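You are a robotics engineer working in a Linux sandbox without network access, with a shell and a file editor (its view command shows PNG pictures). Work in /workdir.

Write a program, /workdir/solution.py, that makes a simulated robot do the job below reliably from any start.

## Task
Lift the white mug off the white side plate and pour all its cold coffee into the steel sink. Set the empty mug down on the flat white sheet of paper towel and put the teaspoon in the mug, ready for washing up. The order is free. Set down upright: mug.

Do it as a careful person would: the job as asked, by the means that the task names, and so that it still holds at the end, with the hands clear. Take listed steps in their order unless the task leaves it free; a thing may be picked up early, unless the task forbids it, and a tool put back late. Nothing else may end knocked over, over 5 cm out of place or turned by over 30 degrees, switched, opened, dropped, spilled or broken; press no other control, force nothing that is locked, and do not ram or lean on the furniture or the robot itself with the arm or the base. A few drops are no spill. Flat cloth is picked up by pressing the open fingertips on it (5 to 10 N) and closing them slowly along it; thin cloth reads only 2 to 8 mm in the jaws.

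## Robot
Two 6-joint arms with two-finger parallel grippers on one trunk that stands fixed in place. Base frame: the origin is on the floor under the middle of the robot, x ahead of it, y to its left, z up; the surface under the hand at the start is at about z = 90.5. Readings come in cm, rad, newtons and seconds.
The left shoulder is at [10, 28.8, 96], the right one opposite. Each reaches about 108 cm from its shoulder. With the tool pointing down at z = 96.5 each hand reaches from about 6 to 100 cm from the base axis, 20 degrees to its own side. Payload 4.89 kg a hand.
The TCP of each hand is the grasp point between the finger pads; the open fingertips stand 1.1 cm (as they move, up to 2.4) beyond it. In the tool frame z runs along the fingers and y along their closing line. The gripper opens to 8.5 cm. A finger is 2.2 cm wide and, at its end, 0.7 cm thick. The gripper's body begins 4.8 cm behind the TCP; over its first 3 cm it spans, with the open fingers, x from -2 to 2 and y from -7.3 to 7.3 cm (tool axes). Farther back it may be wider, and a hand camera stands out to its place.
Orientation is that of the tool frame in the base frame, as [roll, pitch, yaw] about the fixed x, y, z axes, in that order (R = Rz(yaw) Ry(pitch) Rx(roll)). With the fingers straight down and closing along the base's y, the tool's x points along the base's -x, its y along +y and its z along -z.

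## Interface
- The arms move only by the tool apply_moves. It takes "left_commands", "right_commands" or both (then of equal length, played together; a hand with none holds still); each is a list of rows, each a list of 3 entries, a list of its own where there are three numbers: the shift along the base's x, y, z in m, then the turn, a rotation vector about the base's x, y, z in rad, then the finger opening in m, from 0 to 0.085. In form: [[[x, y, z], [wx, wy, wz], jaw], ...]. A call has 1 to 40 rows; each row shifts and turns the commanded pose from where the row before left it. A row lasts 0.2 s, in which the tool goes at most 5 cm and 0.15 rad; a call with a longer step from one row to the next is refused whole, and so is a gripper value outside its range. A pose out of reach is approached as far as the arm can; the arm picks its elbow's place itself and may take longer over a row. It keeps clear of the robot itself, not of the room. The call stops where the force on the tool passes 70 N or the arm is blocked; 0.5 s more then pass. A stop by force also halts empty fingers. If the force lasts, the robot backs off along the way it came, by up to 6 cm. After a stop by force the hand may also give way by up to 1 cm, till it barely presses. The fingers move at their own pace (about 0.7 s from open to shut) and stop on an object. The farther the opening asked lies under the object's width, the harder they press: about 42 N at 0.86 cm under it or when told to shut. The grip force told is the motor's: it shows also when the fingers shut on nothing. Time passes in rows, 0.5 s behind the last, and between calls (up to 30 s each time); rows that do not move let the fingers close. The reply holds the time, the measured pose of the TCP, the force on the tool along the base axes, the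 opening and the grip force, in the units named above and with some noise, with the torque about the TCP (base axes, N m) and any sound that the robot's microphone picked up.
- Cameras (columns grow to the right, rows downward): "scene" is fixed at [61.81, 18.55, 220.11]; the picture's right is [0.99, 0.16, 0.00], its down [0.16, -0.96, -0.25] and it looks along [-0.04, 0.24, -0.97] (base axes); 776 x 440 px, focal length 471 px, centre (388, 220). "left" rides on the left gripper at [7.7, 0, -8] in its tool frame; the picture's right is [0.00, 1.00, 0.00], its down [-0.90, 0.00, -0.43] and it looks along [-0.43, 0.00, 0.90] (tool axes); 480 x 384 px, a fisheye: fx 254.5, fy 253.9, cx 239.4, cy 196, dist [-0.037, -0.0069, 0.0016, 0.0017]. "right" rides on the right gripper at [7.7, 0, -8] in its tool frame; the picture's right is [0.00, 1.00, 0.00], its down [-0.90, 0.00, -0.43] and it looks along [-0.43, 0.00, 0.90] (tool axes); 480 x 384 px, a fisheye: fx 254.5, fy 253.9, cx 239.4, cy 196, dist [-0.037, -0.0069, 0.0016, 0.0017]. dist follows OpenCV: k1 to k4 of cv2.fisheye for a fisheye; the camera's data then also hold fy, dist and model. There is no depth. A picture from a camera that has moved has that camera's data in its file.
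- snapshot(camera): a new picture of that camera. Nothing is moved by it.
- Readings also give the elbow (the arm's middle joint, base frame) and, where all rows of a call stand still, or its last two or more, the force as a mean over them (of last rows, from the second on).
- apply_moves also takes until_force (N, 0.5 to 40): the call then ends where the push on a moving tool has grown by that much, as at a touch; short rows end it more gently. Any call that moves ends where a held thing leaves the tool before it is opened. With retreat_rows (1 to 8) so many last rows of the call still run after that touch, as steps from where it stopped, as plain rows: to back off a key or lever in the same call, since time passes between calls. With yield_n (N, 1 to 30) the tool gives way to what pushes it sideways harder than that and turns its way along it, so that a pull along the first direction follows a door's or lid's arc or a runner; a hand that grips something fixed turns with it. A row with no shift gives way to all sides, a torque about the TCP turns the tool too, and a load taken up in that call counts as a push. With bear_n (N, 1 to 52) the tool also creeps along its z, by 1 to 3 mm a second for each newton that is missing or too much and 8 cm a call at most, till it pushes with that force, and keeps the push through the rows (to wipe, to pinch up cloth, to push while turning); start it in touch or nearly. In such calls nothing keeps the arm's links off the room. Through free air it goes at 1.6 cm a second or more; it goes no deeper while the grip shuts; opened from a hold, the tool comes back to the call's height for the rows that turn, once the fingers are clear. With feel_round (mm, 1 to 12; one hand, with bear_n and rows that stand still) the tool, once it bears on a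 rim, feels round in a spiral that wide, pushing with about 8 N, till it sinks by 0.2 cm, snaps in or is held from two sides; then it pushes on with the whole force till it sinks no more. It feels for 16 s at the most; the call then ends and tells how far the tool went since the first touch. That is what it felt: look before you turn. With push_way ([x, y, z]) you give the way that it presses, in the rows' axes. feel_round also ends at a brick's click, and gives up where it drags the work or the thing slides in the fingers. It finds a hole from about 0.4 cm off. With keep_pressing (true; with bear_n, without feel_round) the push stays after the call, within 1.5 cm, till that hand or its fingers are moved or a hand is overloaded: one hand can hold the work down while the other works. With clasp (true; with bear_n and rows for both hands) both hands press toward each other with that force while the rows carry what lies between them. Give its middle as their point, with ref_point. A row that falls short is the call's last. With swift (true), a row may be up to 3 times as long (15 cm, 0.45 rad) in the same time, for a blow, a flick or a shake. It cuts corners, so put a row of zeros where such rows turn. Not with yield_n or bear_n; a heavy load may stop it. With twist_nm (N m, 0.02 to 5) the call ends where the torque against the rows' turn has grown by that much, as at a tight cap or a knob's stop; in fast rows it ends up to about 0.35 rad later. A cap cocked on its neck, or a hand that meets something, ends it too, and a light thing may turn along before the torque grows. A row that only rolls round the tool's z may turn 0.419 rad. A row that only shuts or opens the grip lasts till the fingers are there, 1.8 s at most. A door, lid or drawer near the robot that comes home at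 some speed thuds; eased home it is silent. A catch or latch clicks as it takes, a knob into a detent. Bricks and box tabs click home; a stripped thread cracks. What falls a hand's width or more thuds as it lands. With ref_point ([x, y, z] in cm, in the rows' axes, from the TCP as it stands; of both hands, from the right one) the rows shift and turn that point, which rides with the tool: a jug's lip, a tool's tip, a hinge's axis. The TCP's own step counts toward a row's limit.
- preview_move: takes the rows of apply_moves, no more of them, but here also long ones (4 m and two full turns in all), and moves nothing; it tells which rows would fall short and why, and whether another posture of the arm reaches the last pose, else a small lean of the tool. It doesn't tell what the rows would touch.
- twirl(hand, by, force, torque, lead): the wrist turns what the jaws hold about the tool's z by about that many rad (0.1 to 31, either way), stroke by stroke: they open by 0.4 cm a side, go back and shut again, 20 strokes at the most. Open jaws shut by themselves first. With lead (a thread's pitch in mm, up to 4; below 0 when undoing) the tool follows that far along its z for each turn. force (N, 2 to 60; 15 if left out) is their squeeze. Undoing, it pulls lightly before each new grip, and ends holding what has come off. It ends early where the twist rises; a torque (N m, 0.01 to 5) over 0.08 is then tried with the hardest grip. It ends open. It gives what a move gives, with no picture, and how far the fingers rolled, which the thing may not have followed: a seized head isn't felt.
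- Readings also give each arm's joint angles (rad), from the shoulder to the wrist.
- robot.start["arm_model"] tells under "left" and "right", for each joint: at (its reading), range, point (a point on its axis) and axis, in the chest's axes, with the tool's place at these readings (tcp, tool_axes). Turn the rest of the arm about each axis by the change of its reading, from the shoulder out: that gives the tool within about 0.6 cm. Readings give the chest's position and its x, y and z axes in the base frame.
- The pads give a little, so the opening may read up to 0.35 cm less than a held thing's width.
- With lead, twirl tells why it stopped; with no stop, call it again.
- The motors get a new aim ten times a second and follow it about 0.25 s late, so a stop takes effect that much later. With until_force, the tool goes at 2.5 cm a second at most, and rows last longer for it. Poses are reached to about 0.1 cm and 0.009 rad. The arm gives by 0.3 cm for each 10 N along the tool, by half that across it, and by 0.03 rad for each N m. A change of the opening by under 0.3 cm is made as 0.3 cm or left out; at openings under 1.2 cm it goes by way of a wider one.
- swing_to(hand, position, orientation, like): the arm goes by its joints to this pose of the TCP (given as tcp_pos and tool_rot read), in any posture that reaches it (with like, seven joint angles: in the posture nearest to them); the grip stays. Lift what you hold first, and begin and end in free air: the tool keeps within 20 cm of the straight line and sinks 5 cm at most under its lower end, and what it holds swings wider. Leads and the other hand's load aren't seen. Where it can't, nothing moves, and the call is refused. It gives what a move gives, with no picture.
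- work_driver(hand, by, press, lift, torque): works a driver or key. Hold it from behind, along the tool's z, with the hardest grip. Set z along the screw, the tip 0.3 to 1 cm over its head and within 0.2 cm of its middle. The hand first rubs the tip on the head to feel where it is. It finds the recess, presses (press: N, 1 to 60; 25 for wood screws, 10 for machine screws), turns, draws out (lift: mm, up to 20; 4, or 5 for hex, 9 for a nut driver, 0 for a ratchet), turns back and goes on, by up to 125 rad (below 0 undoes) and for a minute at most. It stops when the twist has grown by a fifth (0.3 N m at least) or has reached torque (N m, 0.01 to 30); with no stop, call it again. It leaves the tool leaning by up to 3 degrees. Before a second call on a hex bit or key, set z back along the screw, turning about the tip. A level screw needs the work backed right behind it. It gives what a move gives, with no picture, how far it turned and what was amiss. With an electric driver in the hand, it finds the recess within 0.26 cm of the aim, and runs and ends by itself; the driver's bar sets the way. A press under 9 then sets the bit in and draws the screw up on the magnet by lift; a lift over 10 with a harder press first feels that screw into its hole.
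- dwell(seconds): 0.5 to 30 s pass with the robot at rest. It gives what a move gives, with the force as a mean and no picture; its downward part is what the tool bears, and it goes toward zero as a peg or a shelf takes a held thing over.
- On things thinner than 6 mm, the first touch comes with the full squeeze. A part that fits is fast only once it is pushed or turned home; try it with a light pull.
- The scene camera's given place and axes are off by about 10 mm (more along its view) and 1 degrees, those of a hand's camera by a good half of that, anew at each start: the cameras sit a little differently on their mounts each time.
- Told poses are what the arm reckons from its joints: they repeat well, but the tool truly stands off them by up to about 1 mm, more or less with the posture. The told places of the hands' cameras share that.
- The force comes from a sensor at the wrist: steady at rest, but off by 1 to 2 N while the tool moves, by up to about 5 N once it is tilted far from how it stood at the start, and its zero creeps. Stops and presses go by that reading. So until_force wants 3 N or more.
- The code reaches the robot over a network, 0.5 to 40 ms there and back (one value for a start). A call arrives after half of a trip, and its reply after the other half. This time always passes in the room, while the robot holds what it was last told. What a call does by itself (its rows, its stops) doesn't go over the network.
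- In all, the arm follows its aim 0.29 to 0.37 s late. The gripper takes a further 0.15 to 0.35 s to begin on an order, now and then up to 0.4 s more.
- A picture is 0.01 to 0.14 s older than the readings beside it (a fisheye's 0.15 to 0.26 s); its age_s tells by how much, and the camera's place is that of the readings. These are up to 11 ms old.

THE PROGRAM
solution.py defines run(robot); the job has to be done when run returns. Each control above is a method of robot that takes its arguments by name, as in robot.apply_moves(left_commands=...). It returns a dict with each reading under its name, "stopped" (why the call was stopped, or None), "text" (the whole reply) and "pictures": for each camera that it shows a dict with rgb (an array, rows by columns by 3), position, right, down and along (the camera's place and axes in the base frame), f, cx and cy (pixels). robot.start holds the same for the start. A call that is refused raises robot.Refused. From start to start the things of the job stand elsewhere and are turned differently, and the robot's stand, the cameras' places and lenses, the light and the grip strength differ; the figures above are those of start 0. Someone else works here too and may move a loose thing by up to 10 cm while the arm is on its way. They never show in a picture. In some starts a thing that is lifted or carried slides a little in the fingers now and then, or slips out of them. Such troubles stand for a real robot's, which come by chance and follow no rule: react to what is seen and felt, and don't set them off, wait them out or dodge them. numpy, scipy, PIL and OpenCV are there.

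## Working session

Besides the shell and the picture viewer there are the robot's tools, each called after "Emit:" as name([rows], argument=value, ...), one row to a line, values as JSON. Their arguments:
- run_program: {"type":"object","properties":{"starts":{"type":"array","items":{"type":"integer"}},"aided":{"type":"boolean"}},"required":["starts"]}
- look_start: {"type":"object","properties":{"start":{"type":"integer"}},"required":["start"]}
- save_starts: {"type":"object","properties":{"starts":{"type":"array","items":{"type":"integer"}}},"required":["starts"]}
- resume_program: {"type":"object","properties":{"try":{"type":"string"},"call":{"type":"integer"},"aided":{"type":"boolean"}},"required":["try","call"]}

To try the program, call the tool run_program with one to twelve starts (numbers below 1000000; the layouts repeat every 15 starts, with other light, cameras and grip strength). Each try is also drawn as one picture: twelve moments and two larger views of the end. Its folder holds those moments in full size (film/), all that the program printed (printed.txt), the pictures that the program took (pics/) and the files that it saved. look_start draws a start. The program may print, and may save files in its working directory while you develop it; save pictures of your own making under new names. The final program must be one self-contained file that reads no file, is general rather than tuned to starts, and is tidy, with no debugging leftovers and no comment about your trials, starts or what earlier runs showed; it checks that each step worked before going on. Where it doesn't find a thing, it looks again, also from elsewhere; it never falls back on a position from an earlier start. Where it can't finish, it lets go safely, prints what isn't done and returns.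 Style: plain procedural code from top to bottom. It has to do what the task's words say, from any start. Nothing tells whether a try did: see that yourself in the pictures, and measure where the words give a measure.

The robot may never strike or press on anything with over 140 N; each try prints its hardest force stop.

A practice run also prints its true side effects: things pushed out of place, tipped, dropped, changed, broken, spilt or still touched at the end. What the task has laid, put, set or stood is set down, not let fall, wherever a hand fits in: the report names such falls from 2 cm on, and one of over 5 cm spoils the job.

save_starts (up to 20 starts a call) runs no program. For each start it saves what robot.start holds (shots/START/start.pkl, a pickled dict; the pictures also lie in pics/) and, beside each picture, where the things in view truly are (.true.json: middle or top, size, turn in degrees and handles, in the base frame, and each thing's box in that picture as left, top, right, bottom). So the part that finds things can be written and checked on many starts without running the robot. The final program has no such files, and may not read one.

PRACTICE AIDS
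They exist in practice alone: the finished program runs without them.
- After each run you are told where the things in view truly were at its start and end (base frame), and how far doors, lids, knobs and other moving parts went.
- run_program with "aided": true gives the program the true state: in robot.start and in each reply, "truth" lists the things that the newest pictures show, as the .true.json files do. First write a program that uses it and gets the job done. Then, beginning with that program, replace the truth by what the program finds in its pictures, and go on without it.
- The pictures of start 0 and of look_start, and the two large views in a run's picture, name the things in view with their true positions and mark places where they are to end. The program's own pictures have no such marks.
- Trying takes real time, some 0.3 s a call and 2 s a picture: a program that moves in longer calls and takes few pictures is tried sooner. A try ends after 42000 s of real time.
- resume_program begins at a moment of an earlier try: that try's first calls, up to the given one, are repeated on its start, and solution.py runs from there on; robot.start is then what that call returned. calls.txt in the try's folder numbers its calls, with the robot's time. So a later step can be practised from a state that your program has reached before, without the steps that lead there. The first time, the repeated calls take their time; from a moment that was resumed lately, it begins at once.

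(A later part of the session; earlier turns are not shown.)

View /workdir/dev/m0.png

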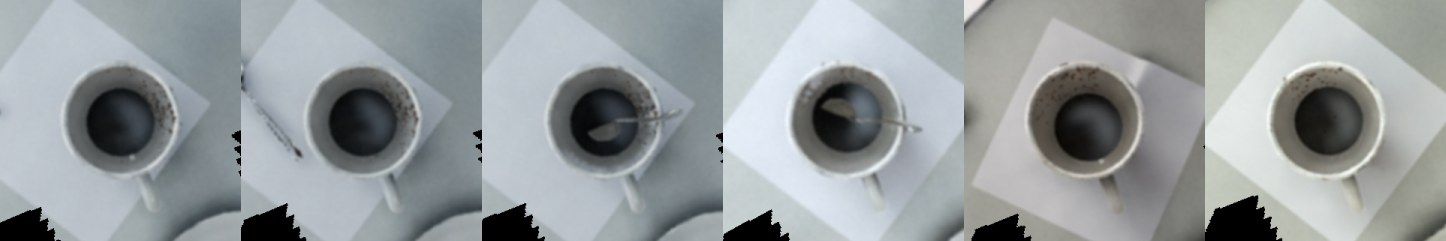

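```bash
cd /workdir && wc -l dev/p/*.py && cat dev/build.sh && cat dev/p/a_head.py dev/p/b_rect.py dev/p/c_cal.py
```

```text
  146 dev/p/a_head.py
   61 dev/p/b_rect.py
   46 dev/p/c_cal.py
   73 dev/p/d_mug.py
   70 dev/p/e_spoon.py
  102 dev/p/n_move.py
  127 dev/p/o_survey.py
  195 dev/p/p_mugjob.py
  158 dev/p/q_spoonjob.py
  978 total
cd /workdir/dev; cat p/*.py > ../solution.py; [ "$1" = dev ] && cat tail.py >> ../solution.py; python -m pyflakes ../solution.py 2>/dev/null; python -c "import ast;ast.parse(open('/workdir/solution.py').read())"; wc -l ../solution.py
import cv2
import numpy as np
from scipy.optimize import least_squares
from scipy.spatial.transform import Rotation

UP = np.array([0.0, 0.0, 1.0])
CAMERA_AT = np.array([7.7, 0.0, -8.0])       # hand camera, in the tool frame
CAMERA_WAY = np.array([-0.43, 0.0, 0.903])
JAW_OPEN = 8.5

TOWEL_SIZE = (19.0, 19.0)
SINK_SIZE = (62.2, 54.4)
BASIN_SIZE = (52.0, 40.5)
BASIN_AHEAD = 2.8        # the basin lies this far in front of the sink's middle
SURFACE_GUESS = 90.5

# What is known so far; the surface's height and the camera's fix are measured on the way.
known = {"surface": SURFACE_GUESS, "camera_fix": np.zeros(6)}


# ---------------------------------------------------------------- geometry

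def flat(heading):
    """The level unit vector of a heading."""
    return np.array([np.cos(np.radians(heading)), np.sin(np.radians(heading)), 0.0])


def heading_of(vector):
    return np.degrees(np.arctan2(vector[1], vector[0])) % 360


def at_height(point, z):
    return np.array([point[0], point[1], z])


def apart(a, b):
    """The level distance between points."""
    return np.linalg.norm((np.asarray(a) - b)[..., :2], axis=-1)


def tool_axes(heading, pitch, roll=0):
    """The fingers point along the heading and dip by the pitch, the camera on top; then all rolls to the right."""
    cos, sin = np.cos(np.radians(pitch)), np.sin(np.radians(pitch))
    x = flat(heading) * sin + UP * cos
    z = flat(heading) * cos - UP * sin
    return Rotation.from_rotvec(flat(heading) * roll, degrees=True).as_matrix() @ np.column_stack([x, np.cross(z, x), z])


def grid(centre, yaw, reach, step):
    """A level square of points; its columns run along the yaw."""
    ticks = np.arange(-round(reach / step), round(reach / step) + 1) * step
    return centre + ticks[None, :, None] * flat(yaw) + ticks[:, None, None] * flat(yaw + 90)


# ---------------------------------------------------------------- pictures

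def lens_radius(view, angle):
    if view["dist"] is None:
        return np.tan(np.minimum(angle, 1.5))
    return angle * (1 + sum(k * angle ** (2 * i + 2) for i, k in enumerate(view["dist"])))


def hidden_pixels(view, tcp, axes, jaw):
    """The pixels of a hand picture that show the gripper or the lens's dark corners."""
    rows, columns = np.indices(view["rgb"].shape[:2])
    offset = (np.dstack([columns, rows]) - view["centre"]) / view["focal"]
    radius = np.linalg.norm(offset, axis=2) + 1e-9
    angles = np.linspace(0, 1.4, 100)
    angle = np.interp(radius, lens_radius(view, angles), angles)
    rays = np.dstack([offset * (np.sin(angle) / radius)[..., None], np.cos(angle)]) @ view["axes"].T @ axes
    origin = (view["at"] - tcp) @ axes
    tips = 1.1 + 1.3 * np.sqrt(max(0, 1 - (jaw / JAW_OPEN) ** 2))
    hidden = angle > 1.1
    for x in np.linspace(-1.2, 1.2, 5):
        length = (x - origin[0]) / np.minimum(rays[..., 0], -1e-3)
        y = np.abs(origin[1] + length * rays[..., 1])
        behind = tips + 0.6 - origin[2] - length * rays[..., 2]
        inner = jaw / 2 - np.interp(behind, [4.5, 7], [0.4, 1.5])
        outer = jaw / 2 + np.interp(behind, [0, 3.0, 3.5, 7], [1.3, 1.6, 3.6, 5])
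        hidden |= (behind > 0) & (y > inner) & (y < outer) | (behind > tips + 5.2)
    return hidden


def make_view(picture, tcp=None, axes=None, jaw=None):
    """A picture with its camera; what a hand picture cannot show is NaN."""
    view = {
        "rgb": np.array(picture["rgb"], np.float32),
        "at": np.array(picture["position"], float),
        "axes": np.column_stack([picture["right"], picture["down"], picture["along"]]),
        "focal": np.array([picture["f"], picture.get("fy", picture["f"])]),
        "centre": np.array([picture["cx"], picture["cy"]]),
        "dist": picture.get("dist"),
        "on_hand": tcp is not None,
    }
    view["rgb"] = cv2.GaussianBlur(view["rgb"], (0, 0), 0.7)
    if jaw is not None:
        view["rgb"][hidden_pixels(view, tcp, axes, jaw)] = np.nan
    logs = np.log(view["rgb"] + 15)
    view["light"] = logs.mean(axis=2)
    view["blue"] = logs[..., 2] - logs[..., 1]
    view["paper"] = logs[..., 2] + view["blue"]
    down, right = np.gradient(view["light"])
    dd, rr, dr = (cv2.GaussianBlur(product, (7, 7), 1.5) for product in (down * down, right * right, down * right))
    strong = down * down + right * right
    weak = (dd + rr) / 2 - np.hypot((dd - rr) / 2, dr)
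    view["lines"] = cv2.GaussianBlur(strong / (strong + 0.035 ** 2), (5, 5), 0.8)
    view["specks"] = weak / (weak + 0.025 ** 2)
    return view


def camera_pose(view, fix=None):
    """The camera's place and axes, with the measured error of its mount taken out."""
    if not view["on_hand"]:
        return view["at"], view["axes"]
    fix = known["camera_fix"] if fix is None else fix
    turn = Rotation.from_rotvec(fix[3:], degrees=True).as_matrix()
    return view["at"] + view["axes"] @ fix[:3], view["axes"] @ turn


def project(view, points, fix=None):
    at, axes = camera_pose(view, fix)
    local = (points - at) @ axes
    side = np.linalg.norm(local[..., :2], axis=-1, keepdims=True) + 1e-9
    angle = np.minimum(np.arctan2(side, local[..., 2:]), 1.5)
    return view["centre"] + view["focal"] * local[..., :2] / side * lens_radius(view, angle)


def sample(view, layer, points):
    """A layer of the picture at a two-dimensional array of points in the room."""
    pixels = project(view, points).astype(np.float32)
    return cv2.remap(view[layer], pixels, None, cv2.INTER_LINEAR, borderValue=(np.nan,) * 3)


def masked_mean(values, mask):
    """The mean of the seen values under a mask, for each place of the mask's middle."""
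    kernel = mask.astype(np.float32) / mask.sum()
    seen = np.isfinite(values)
    total = cv2.filter2D(np.where(seen, values, 0).astype(np.float32), -1, kernel, borderType=cv2.BORDER_CONSTANT)
    share = cv2.filter2D(seen.astype(np.float32), -1, kernel, borderType=cv2.BORDER_CONSTANT)
    return np.where(share > 0.3, total / np.maximum(share, 0.3), np.nan)


def best_place(score, points):
    score = np.nan_to_num(score, nan=-9)
    index = np.unravel_index(np.argmax(score), score.shape)
    return float(score[index]), points[index]


# ---------------------------------------------------------------- towel and sink

def rectangle_score(level, inside, size, step):
    """For each middle of a rectangle: does the level rise by 1 at all its sides, and is it filled?"""
    sides = []
    gap = round(0.8 / step)
    for axis in (1, 0):
        rise = np.clip(np.roll(level, -gap, axis) - np.roll(level, gap, axis), -1, 1)
        half, length = round(size[1 - axis] / 2 / step), round(size[axis] * 0.45 / step) * 2 + 1
        line = masked_mean(rise, np.ones((length, 1) if axis else (1, length)))
        sides += [np.roll(line, half, axis), -np.roll(line, -half, axis)]
    sides = np.nan_to_num(sides)
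    filled = masked_mean(inside, np.ones([round((side - 3) / 2 / step) * 2 + 1 for side in size[::-1]]))
    return cv2.GaussianBlur((sides.mean(axis=0) + sides.min(axis=0)) / 2 * np.nan_to_num(filled), (0, 0), 0.4 / step)


def find_rectangle(maps, size, near, reach, step):
    """The best rectangle in the maps of the counter: its score, middle and first side's heading."""
    best = (-9, near, 0.0)
    for yaws in (np.arange(0, 90 if size[0] == size[1] else 180, 4.0), np.arange(-3, 3.1)):
        for yaw in best[2] + yaws:
            points = grid(at_height(near, known["surface"]), yaw, reach + max(size) / 2 + 3, step)
            score = rectangle_score(*maps(points), size, step)
            score[apart(points, near) > reach] = np.nan
            best = max(best, (*best_place(score, points), yaw), key=lambda found: found[0])
    return best


def find_towel(view, near, reach, rim=None):
    """The towel is a calm square, lighter and bluer than the counter; the mug may hide part of it."""
    def maps(points):
        level = cv2.GaussianBlur(sample(view, "paper", points), (3, 3), 0) / 0.1
        if rim is not None:
            behind_rim = rim + (rim - view["at"]) * MUG_HEIGHT / (view["at"] - rim)[2]
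            level[(apart(points, rim) < 5) | (apart(points, behind_rim) < 6.3)] = np.nan
        return level, np.clip(1.5 - 4 * np.hypot(*np.gradient(level)), 0, 1)
    return find_rectangle(maps, TOWEL_SIZE, near, reach, 0.5)


def find_sink(views):
    """Steel is as much bluer than the counter as the towel is; all the views are taken together."""
    def median_blue(half_side):
        outline = towel_outline(known["towel"], known["towel_yaw"], 2 * half_side)[0]
        return np.nanmedian([sample(view, "blue", outline[None]) for view in views])

    counter, paper = median_blue(TOWEL_SIZE[0] / 2 + 2), median_blue(TOWEL_SIZE[0] / 2 - 2)

    def maps(points):
        blue = np.array([sample(view, "blue", points) for view in views])
        steel = np.clip(1.6 * (blue - counter) / max(paper - counter, 0.015) - 0.4, 0, 1)
        seen = np.isfinite(steel).sum(axis=0)
        level = np.where(seen > 0, np.nansum(steel, axis=0) / np.maximum(seen, 1), np.nan)
        return level, level
    return find_rectangle(maps, SINK_SIZE, known["towel"], 70, 0.8)


def over_basin(points, margin):
    offsets = np.abs((points - known["basin"]) @ np.column_stack([known["along"], known["back"]]))
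    return np.all(offsets < np.array(BASIN_SIZE) / 2 + margin, axis=-1)


def towel_outline(middle, yaw, size=TOWEL_SIZE[0]):
    """Points along the towel's four sides, and the inward direction at each."""
    along = np.linspace(-0.44, 0.44, 20)[:, None] * size
    points = [middle - flat(yaw + turn) * size / 2 + along * flat(yaw + turn + 90) for turn in (0, 90, 180, 270)]
    return np.concatenate(points), np.repeat([flat(yaw + turn) for turn in (0, 90, 180, 270)], 20, axis=0)


def find_edges(view, layer, points, ways, reach, step, least):
    """Where the layer rises most along each way from its point: pixels, and which of them count."""
    offsets = np.arange(-reach, reach + step / 2, step)
    values = sample(view, layer, points[:, None] + offsets[None, :, None] * ways[:, None])
    rise = np.nan_to_num(cv2.GaussianBlur(values[:, 4:] - values[:, :-4], (5, 1), 1))
    top = np.clip(rise.argmax(axis=1), 1, rise.shape[1] - 2)
    before, peak, after = (rise[np.arange(len(top)), top + k] for k in (-1, 0, 1))
    shift = offsets[top + 2] + step * np.clip((after - before) / (4 * peak - 2 * before - 2 * after + 1e-9), -1, 1)
    good = (peak > least) & (peak >= np.maximum(before, after)) & np.isfinite(values).all(axis=1)
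    return project(view, points + shift[:, None] * ways), good


def edge_errors(view, points, ways, pixels, fix=None):
    """How many pixels the found edges lie off a level outline."""
    here = project(view, points, fix)
    along = project(view, points + 0.1 * np.cross(UP, ways), fix) - here
    miss = pixels - here
    return (miss[:, 0] * along[:, 1] - miss[:, 1] * along[:, 0]) / np.linalg.norm(along, axis=1)


def calibrate(views, towels):
    """Fits the camera's mount and the towel to its edges in all views; gives the towel and the share that fits."""
    def errors(guess, edges):
        outline = towel_outline(guess[6:9], guess[9], guess[10])
        misses = [edge_errors(view, *outline, pixels, guess[:6])[good] for view, (pixels, good) in zip(views, edges)]
        return np.concatenate(misses + [guess[:6] / 1.0, [(guess[10] - TOWEL_SIZE[0]) * 5]])

    middle, yaw = towels[0]
    guess = np.r_[known["camera_fix"], middle, yaw, TOWEL_SIZE[0]]
    outlines = [towel_outline(place, yaw + (turn - yaw + 45) % 90 - 45) for place, turn in towels]
    for reach in (1.5, 0.7):
        edges = [find_edges(view, "paper", *outline, reach, 0.08, 0.02) for view, outline in zip(views, outlines)]
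        guess = least_squares(errors, guess, args=(edges,), loss="soft_l1", f_scale=0.4).x
        known["camera_fix"] = guess[:6]
        outlines = [towel_outline(guess[6:9], guess[9], guess[10])] * len(views)
    share = np.sum(np.abs(errors(guess, edges)[:-7]) < 0.8) / (80 * len(views))
    return guess[6:9], guess[9], share
```

```bash
cd /workdir && cat dev/p/d_mug.py dev/p/e_spoon.py
```

```text
# ---------------------------------------------------------------- mug

MUG_HEIGHT = 10.5
MUG_DEPTH = 9.75
MUG_RADIUS = 3.9
RIM_RADIUS = 3.62
DISC_RADIUS = 3.35


def ring_mask(radius, width, step):
    """Weights of a ring, with the row and column offsets of their cells."""
    size = round((radius + width) / step)
    offsets = np.mgrid[-size:size + 1, -size:size + 1] * step
    return np.clip(1 - np.abs(np.hypot(*offsets) - radius) / width, 0, 1), offsets


def circle_score(light, radius, step, contrast):
    """For each middle of a circle: does it get lighter outward all round?"""
    rises = np.nan_to_num(np.gradient(light)) / step
    rises /= np.hypot(*rises) + contrast
    ring, offsets = ring_mask(radius, step, step)
    return sum(cv2.filter2D(rise, -1, ring / ring.sum() * offset / radius, borderType=cv2.BORDER_CONSTANT)
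               for rise, offset in zip(rises, offsets))


def fit_circle(view, middle, radius, reach, least):
    """Fits a level circle to the edge near it: its middle, and the share of it that was seen."""
    ways = np.array([flat(heading) for heading in range(0, 360, 6)])
    for _ in range(2):
        pixels, good = find_edges(view, "light", middle + radius * ways, ways, reach, 0.05, least)
        if good.sum() < 15:
            return middle, 0.0
        fit = least_squares(lambda guess: edge_errors(view, guess + radius * ways, ways, pixels)[good],
                            middle, loss="soft_l1", f_scale=0.5)
        middle = fit.x
    return middle, np.sum(np.abs(fit.fun) < 1.5) / len(ways)


def find_mug(view, near, reach):
    """The white mug is a light rim and inner wall round something dark: its score and the rim's middle."""
    step = 0.15
    points = grid(at_height(near, known["surface"] + MUG_HEIGHT + 0.3), 0, reach + 5, step)
    light = sample(view, "light", points)
    rim = masked_mean(light, ring_mask(RIM_RADIUS + 0.1, 0.2, step)[0])
    inside = (ring_mask(0, DISC_RADIUS - 0.5, step)[0] > 0).astype(np.uint8)
    darkest = cv2.erode(cv2.blur(np.nan_to_num(light, nan=6), (7, 7)), inside)
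    wall = masked_mean(light, ring_mask(RIM_RADIUS - 0.5, 0.2, step)[0])
    white = np.clip((wall - np.nanpercentile(view["light"], 70) + 1.9) / 0.7, 0, 1)
    score = circle_score(light, RIM_RADIUS, step, 0.2) * np.clip((rim - darkest) / 0.7, 0, 1) * white
    score[apart(points, near) > reach] = np.nan
    return best_place(score, points)


def find_disc(view, rim, reach):
    """The dark disc in the mug, which is the coffee or else the bottom: its middle and the share seen."""
    found = []
    for depth in np.arange(1.5, 15, 0.4):
        points = grid(rim - UP * depth, 0, reach + 4, 0.12)
        score = circle_score(sample(view, "light", points), DISC_RADIUS, 0.12, 2.0)
        found.append(best_place(np.where(apart(points, rim) < reach, score, np.nan), points))
    return fit_circle(view, max(found, key=lambda disc: disc[0])[1], DISC_RADIUS, 0.5, 0.12)


def find_bar(view, middle, radii, headings):
    """The narrow bar that runs outward from a middle at one of the headings: its contrast and heading."""
    ways = np.array([flat(heading) for heading in headings])
    points = middle + radii[:, None, None] * ways
    right, bar, left = (sample(view, "light", points + side * np.cross(UP, ways)) for side in (-0.85, 0, 0.85))
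    ridge = np.clip(np.nan_to_num(np.abs(bar - right) + np.abs(bar - left) - np.abs(right - left)), 0, 0.4)
    middle_of_bar = np.argmax(cv2.GaussianBlur(ridge, (0, 0), 2).mean(axis=0))
    return cv2.dilate(ridge, np.ones((1, 7))).mean(axis=0)[middle_of_bar], headings[middle_of_bar] % 360


# ---------------------------------------------------------------- spoon

SPOON_LENGTH = 14.0
BOWL_AT = 4.6            # from the spoon's middle to that of its bowl


def bowl_oval(long, wide, count):
    """Points round the bowl's middle but for the neck: along, across and up from the spoon's middle."""
    angles = np.linspace(0.7 - np.pi, np.pi - 0.7, count)
    return np.column_stack([BOWL_AT + long * np.cos(angles), wide * np.sin(angles), np.full(count, 1.2)])


def handle_lines(sides, first=-6.8, last=1.4):
    """Points on lines along the handle."""
    return np.array([[along, side, np.interp(along, [-5, 0.5], [0.2, 1.25])]
                     for side in sides for along in np.arange(first, last, 0.4)])


BOWL = np.concatenate([bowl_oval(2.1, 1.2, 24), bowl_oval(1.6, 0.8, 16), bowl_oval(0.9, 0.4, 8)])
ROUND_BOWL = bowl_oval(3.1, 2.1, 28)
HANDLE = handle_lines([-0.25, 0.25])
BESIDE_HANDLE = handle_lines([-1.25, 1.25])
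PAST_HANDLE = handle_lines([-0.25, 0.25], -10.5, -7.7)


def spoon_scores(view, poses):
    """For each (x, y, heading): is there a speckled bowl with a line for a handle, and calm around them?"""
    ahead = np.array([flat(heading) for heading in poses[:, 2]])
    frames = np.stack([ahead, np.cross(UP, ahead), np.broadcast_to(UP, ahead.shape)], axis=1)
    middles = np.column_stack([poses[:, :2], np.full(len(poses), known["surface"])])

    def values(layer, part):
        return sample(view, layer, middles[:, None] + part @ frames)

    def mean(layer, part, unseen):
        return np.nan_to_num(values(layer, part), nan=unseen).mean(axis=1)

    specks = np.sort(np.nan_to_num(values("specks", BOWL)), axis=1)
    bowl = specks[:, :len(BOWL) * 2 // 3].mean(axis=1) - 0.7 * mean("specks", ROUND_BOWL, 0.2)
    handle = mean("lines", HANDLE, 0) - 0.7 * mean("lines", BESIDE_HANDLE, 0.3) - 0.4 * mean("lines", PAST_HANDLE, 0.3)
    right, left = np.split(values("light", BESIDE_HANDLE), 2, axis=1)
    alike = np.nan_to_num(1 / (1 + ((right - left) / 0.3) ** 2), nan=0.5).mean(axis=1)
    return np.sqrt(np.clip(bowl, 0, 1) * np.clip(handle, 0, 1) * alike)


def find_spoon(view, near, reach):
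    """The lying spoon: its score, its middle and the heading from its handle to its bowl."""
    step = 0.3
    points = grid(at_height(near, known["surface"] + 1.2), 0, reach + BOWL_AT + 4, step)
    specks = sample(view, "specks", points)
    bowls = masked_mean(specks, ring_mask(0, 2.2, step)[0]) - masked_mean(specks, ring_mask(3.2, 0.6, step)[0])
    bowls[(apart(points, near) > reach + BOWL_AT) | over_basin(points, 1.5)] = np.nan

    def scores_of(poses):
        return spoon_scores(view, poses) * (apart(poses, near) < reach)

    found = []
    for _ in range(10):
        bowl = best_place(bowls, points)[1]
        bowls[apart(points, bowl) < 2] = np.nan
        poses = np.array([[*(bowl - BOWL_AT * flat(heading))[:2], heading] for heading in range(0, 360, 3)])
        pose = poses[np.argmax(scores_of(poses))]
        for size in (0.4, 0.2, 0.1, 0.05):
            poses = pose + size * np.mgrid[-2:3, -2:3, -10:11:5].reshape(3, -1).T
            scores = scores_of(poses)
            pose = poses[np.argmax(scores)]
        found.append((scores.max(), at_height(pose, known["surface"]), pose[2] % 360))
    return max(found, key=lambda spoon: spoon[0])
```

```bash
cd /workdir && cat dev/p/n_move.py dev/p/o_survey.py
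```

```text
# ---------------------------------------------------------------- moving the left hand

DOWN_PITCH = 64.5        # the camera then looks straight down
hand = {"reply": None, "heading": 180.0, "jaw": JAW_OPEN}


def hand_pose():
    reply = hand["reply"]
    return np.array(reply["left_tcp_pos"], float), Rotation.from_euler("xyz", reply["left_tool_rot"]).as_matrix()


def hand_angles():
    """Heading and pitch; the heading is counted on past a full turn, as the wrist is."""
    axes = hand_pose()[1]
    heading = heading_of(np.cross(UP, axes[:, 1]))
    heading += 360 * round((hand["heading"] - heading) / 360)
    return heading, np.degrees(np.arctan2(-axes[2, 2], axes[2, 0]))


def jaw_width():
    return hand["reply"]["left_gripper_width"]


def rows_through(poses):
    point, axes = hand_pose()
    rows = []
    for target, *angles in poses:
        goal = tool_axes(*angles)
        turn = Rotation.from_matrix(goal @ axes.T).as_rotvec()
        rows.append([((target - point) / 100).tolist(), turn.tolist(), hand["jaw"] / 100])
        point, axes = target, goal
    return rows


def between(first, last, shares):
    return [tuple(a + (b - a) * share for a, b in zip(first, last)) for share in shares]


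def reachable(robot, *poses):
    """Can the hand go through these (point, heading, pitch) in turn?"""
    corners = [(hand_pose()[0], *hand_angles()), *poses]
    path = [pose for leg in zip(corners, poses) for pose in between(*leg, (0.25, 0.5, 0.75, 1))]
    return "every row is in reach" in robot.preview_move(left_commands=rows_through(path))["text"]


def follow(robot, poses, **options):
    """Plays the poses, one a row, until they end, a touch is felt or the load is lost."""
    for first in range(0, len(poses), 40):
        part = poses[first:first + 40]
        hand["heading"] = (part[0][1] + part[-1][1]) / 2
        hand["reply"] = robot.apply_moves(left_commands=rows_through(part), **options)
        stopped = hand["reply"]["stopped"]
        if stopped and ("until_force" in options or "left the tool" in stopped):
            return
        if stopped:
            raise RuntimeError(f"the arm was stopped: {stopped}")


def move(robot, point, heading=None, pitch=None, speed=18, turn=33, **options):
    """An eased straight move, at most speed cm and turn degrees a second; tells whether it got there."""
    now = (hand_pose()[0], *hand_angles())
    goal = (point, now[1] if heading is None else heading, now[2] if pitch is None else pitch)
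    seconds = 1.5 * max(np.linalg.norm(point - now[0]) / speed, np.hypot(goal[1] - now[1], goal[2] - now[2]) / turn)
    shares = np.linspace(0, 1, max(2, int(np.ceil(seconds / 0.2))) + 1)[1:]
    follow(robot, between(now, goal, shares ** 2 * (3 - 2 * shares)), **options)
    return np.linalg.norm(hand_pose()[0] - point) < 0.5


def rise_to(robot, height, speed=10):
    """Straight up to a height over the counter."""
    point = hand_pose()[0]
    if point[2] < known["surface"] + height - 0.5:
        move(robot, at_height(point, known["surface"] + height), speed=speed)


def stand_still(robot, rows):
    hand["reply"] = robot.apply_moves(left_commands=[[[0, 0, 0], [0, 0, 0], hand["jaw"] / 100]] * rows)


def set_jaw(robot, opening):
    hand["jaw"] = opening
    stand_still(robot, 3)


def snapshot(robot, mask_fingers=True):
    """A hand picture, taken at rest because pictures lag behind the readings."""
    stand_still(robot, 1)
    picture = robot.snapshot(camera="left")["pictures"]["left"]
    return make_view(picture, *hand_pose(), jaw_width() if mask_fingers else None)


def look_pose(target, distance, heading, pitch=DOWN_PITCH):
    return target - tool_axes(heading, pitch) @ (CAMERA_AT + distance * CAMERA_WAY), heading, pitch


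def look(robot, target, distance, heading, pitch=DOWN_PITCH):
    """Points the hand's camera at a target from a distance and takes a picture."""
    hand["jaw"] = JAW_OPEN
    move(robot, *look_pose(target, distance, heading, pitch))
    return snapshot(robot)


# ---------------------------------------------------------------- looking round

def best(findings):
    return max(findings, key=lambda finding: finding[0])


def survey_towel(robot, views):
    """Finds the towel and measures it, the counter's height and the camera's mount from three sides."""
    home = hand_pose()[0]
    score, towel, yaw = best(find_towel(view, home + [20, 0, 0], 65) for view in views)
    for heading in (135, 90, 45, 20):
        if score < 0.6:
            move(robot, home, heading, DOWN_PITCH)
            score, towel, yaw = find_towel(snapshot(robot), home + [20, 0, 0], 65)
    if score < 0.6:
        raise RuntimeError("the paper towel was not found")
    for _ in range(3):
        known["camera_fix"] = np.zeros(6)
        close, towels = [], []
        for heading, pitch in ((200, 100), (135, 70), (45, 62)):
            close.append(look(robot, towel - 4 * flat(heading_of(towel)), 33, heading, pitch))
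            score, seen, yaw = find_towel(close[-1], towel, 16)
            towel = seen if score > 0.5 else towel
            towels.append((towel, yaw))
        middle, yaw, share = calibrate(close, towels)
        if share > 0.6:
            known.update(surface=middle[2] - 0.2, towel=middle - 0.2 * UP, towel_yaw=yaw)
            return close
    raise RuntimeError("the paper towel could not be measured")


def survey_sink(robot, views):
    """Finds the basin and the counter's directions: along it toward the sink, and back from its edge."""
    views, last = list(views), None
    for turn in (0, -30, 30, 0):
        score, sink, yaw = find_sink(views)
        ways = [flat(yaw + quarter) for quarter in (0, 90, 180, 270)]
        along = max(ways, key=lambda way: way @ (sink - known["towel"]))
        back = np.cross(along, UP) * np.sign(np.cross(along, UP) @ sink)
        if last is not None and score > 0.09 and apart(sink, last) < 2.5:
            known.update(basin=sink - BASIN_AHEAD * back, along=along, back=back)
            return
        last = sink
        views.append(look(robot, known["towel"] + 28 * along, 42, heading_of(along) + turn, 45))
    raise RuntimeError("the sink was not found")


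def counter_spot(beside, behind):
    """A place on the counter: so far beside the sink, and so far behind its front edge."""
    front = known["basin"] + (BASIN_AHEAD - SINK_SIZE[1] / 2) * known["back"]
    return front - (SINK_SIZE[0] / 2 + beside) * known["along"] + behind * known["back"]


def search_spots(robot, guesses):
    """The guesses and then a sweep of the counter, as far as the camera gets over them clear of the wall."""
    sweep = [counter_spot(beside, behind) for beside in (12, 34, 54, -10) for behind in (4, 22)]
    for spot in guesses + sweep:
        if (spot - known["basin"]) @ known["back"] < 6 and reachable(
                robot, look_pose(at_height(spot, known["surface"]), 33, heading_of(known["back"]))):
            yield spot


def survey(robot):
    pictures = robot.start["pictures"]
    scene, first = make_view(pictures["scene"]), make_view(pictures["left"], *hand_pose(), jaw_width())
    close = survey_towel(robot, [first, scene])
    survey_sink(robot, [first] + close)
    mugs = sorted((find_mug(view, known["towel"], 45) for view in [scene] + close), key=lambda mug: -mug[0])
    known["mug_guesses"] = [rim for score, rim in mugs if score > 0.55 and not over_basin(rim, 0)]
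    known["spoon"] = best(find_spoon(view, known["towel"], 35) for view in close)[1:]


def locate_mug(robot):
    """Looks into the mug from above and notes its rim, its handle and whether it is empty; gives the view."""
    handle = known.get("handle")
    heading = heading_of(known["back"]) if handle is None else (handle + 180) % 360
    for guess in search_spots(robot, known["mug_guesses"]):
        for _ in range(3):
            view = look(robot, at_height(guess, known["surface"] + MUG_HEIGHT), 21, heading)
            score, rim = find_mug(view, guess, 16)
            if score < 0.58 or over_basin(rim, 0):
                break
            if apart(rim, guess) < 2:
                rim, share = fit_circle(view, rim, RIM_RADIUS, 0.35, 0.02)
                if share < 0.5:
                    break
                disc, share = find_disc(view, rim, 1)
                if not known["emptied"] and share > 0.6:
                    known["emptied"] = rim[2] - disc[2] > MUG_DEPTH - 0.9
                    rim = at_height(disc, rim[2])
                rim[2] = np.clip(rim[2], known["surface"] + MUG_HEIGHT, known["surface"] + MUG_HEIGHT + 1.5)
                headings = np.arange(360) if handle is None else handle + np.arange(-30, 31)
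                contrast, seen = find_bar(view, rim - 1.6 * UP, np.arange(4.8, 7, 0.2), headings)
                known.update(rim=rim, mug_guesses=[rim], handle=seen if handle is None or contrast > 0.18 else handle)
                return view
            guess = rim
    raise RuntimeError("no upright white mug was found")


def locate_towel(robot, view):
    """Finds the towel again, in the given view or else from other sides."""
    for heading in (None, 45, 135, 200):
        if heading is not None:
            view = look(robot, known["towel"], 34, heading)
        score, towel, yaw = find_towel(view, known["towel"], 16, known["rim"])
        if score > 0.5:
            known.update(towel=towel, towel_yaw=yaw)
            return
    raise RuntimeError("the paper towel was not found again")


def locate_spoon(robot):
    """Looks at the spoon from above, until two views agree on its place."""
    headings = [np.clip(hand_angles()[0], 45, 135), 200]
    for guess in search_spots(robot, [known["spoon"][0]] * 2):
        heading = headings.pop(0) if headings else heading_of(known["back"])
        for _ in range(3):
            score, spoon, yaw = find_spoon(look(robot, guess, 27, heading), guess, 18)
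            if score < 0.4:
                break
            if apart(spoon, guess) < 1.5:
                known["spoon"] = (spoon, yaw)
                return
            guess = spoon
    raise RuntimeError("the teaspoon was not found")
```

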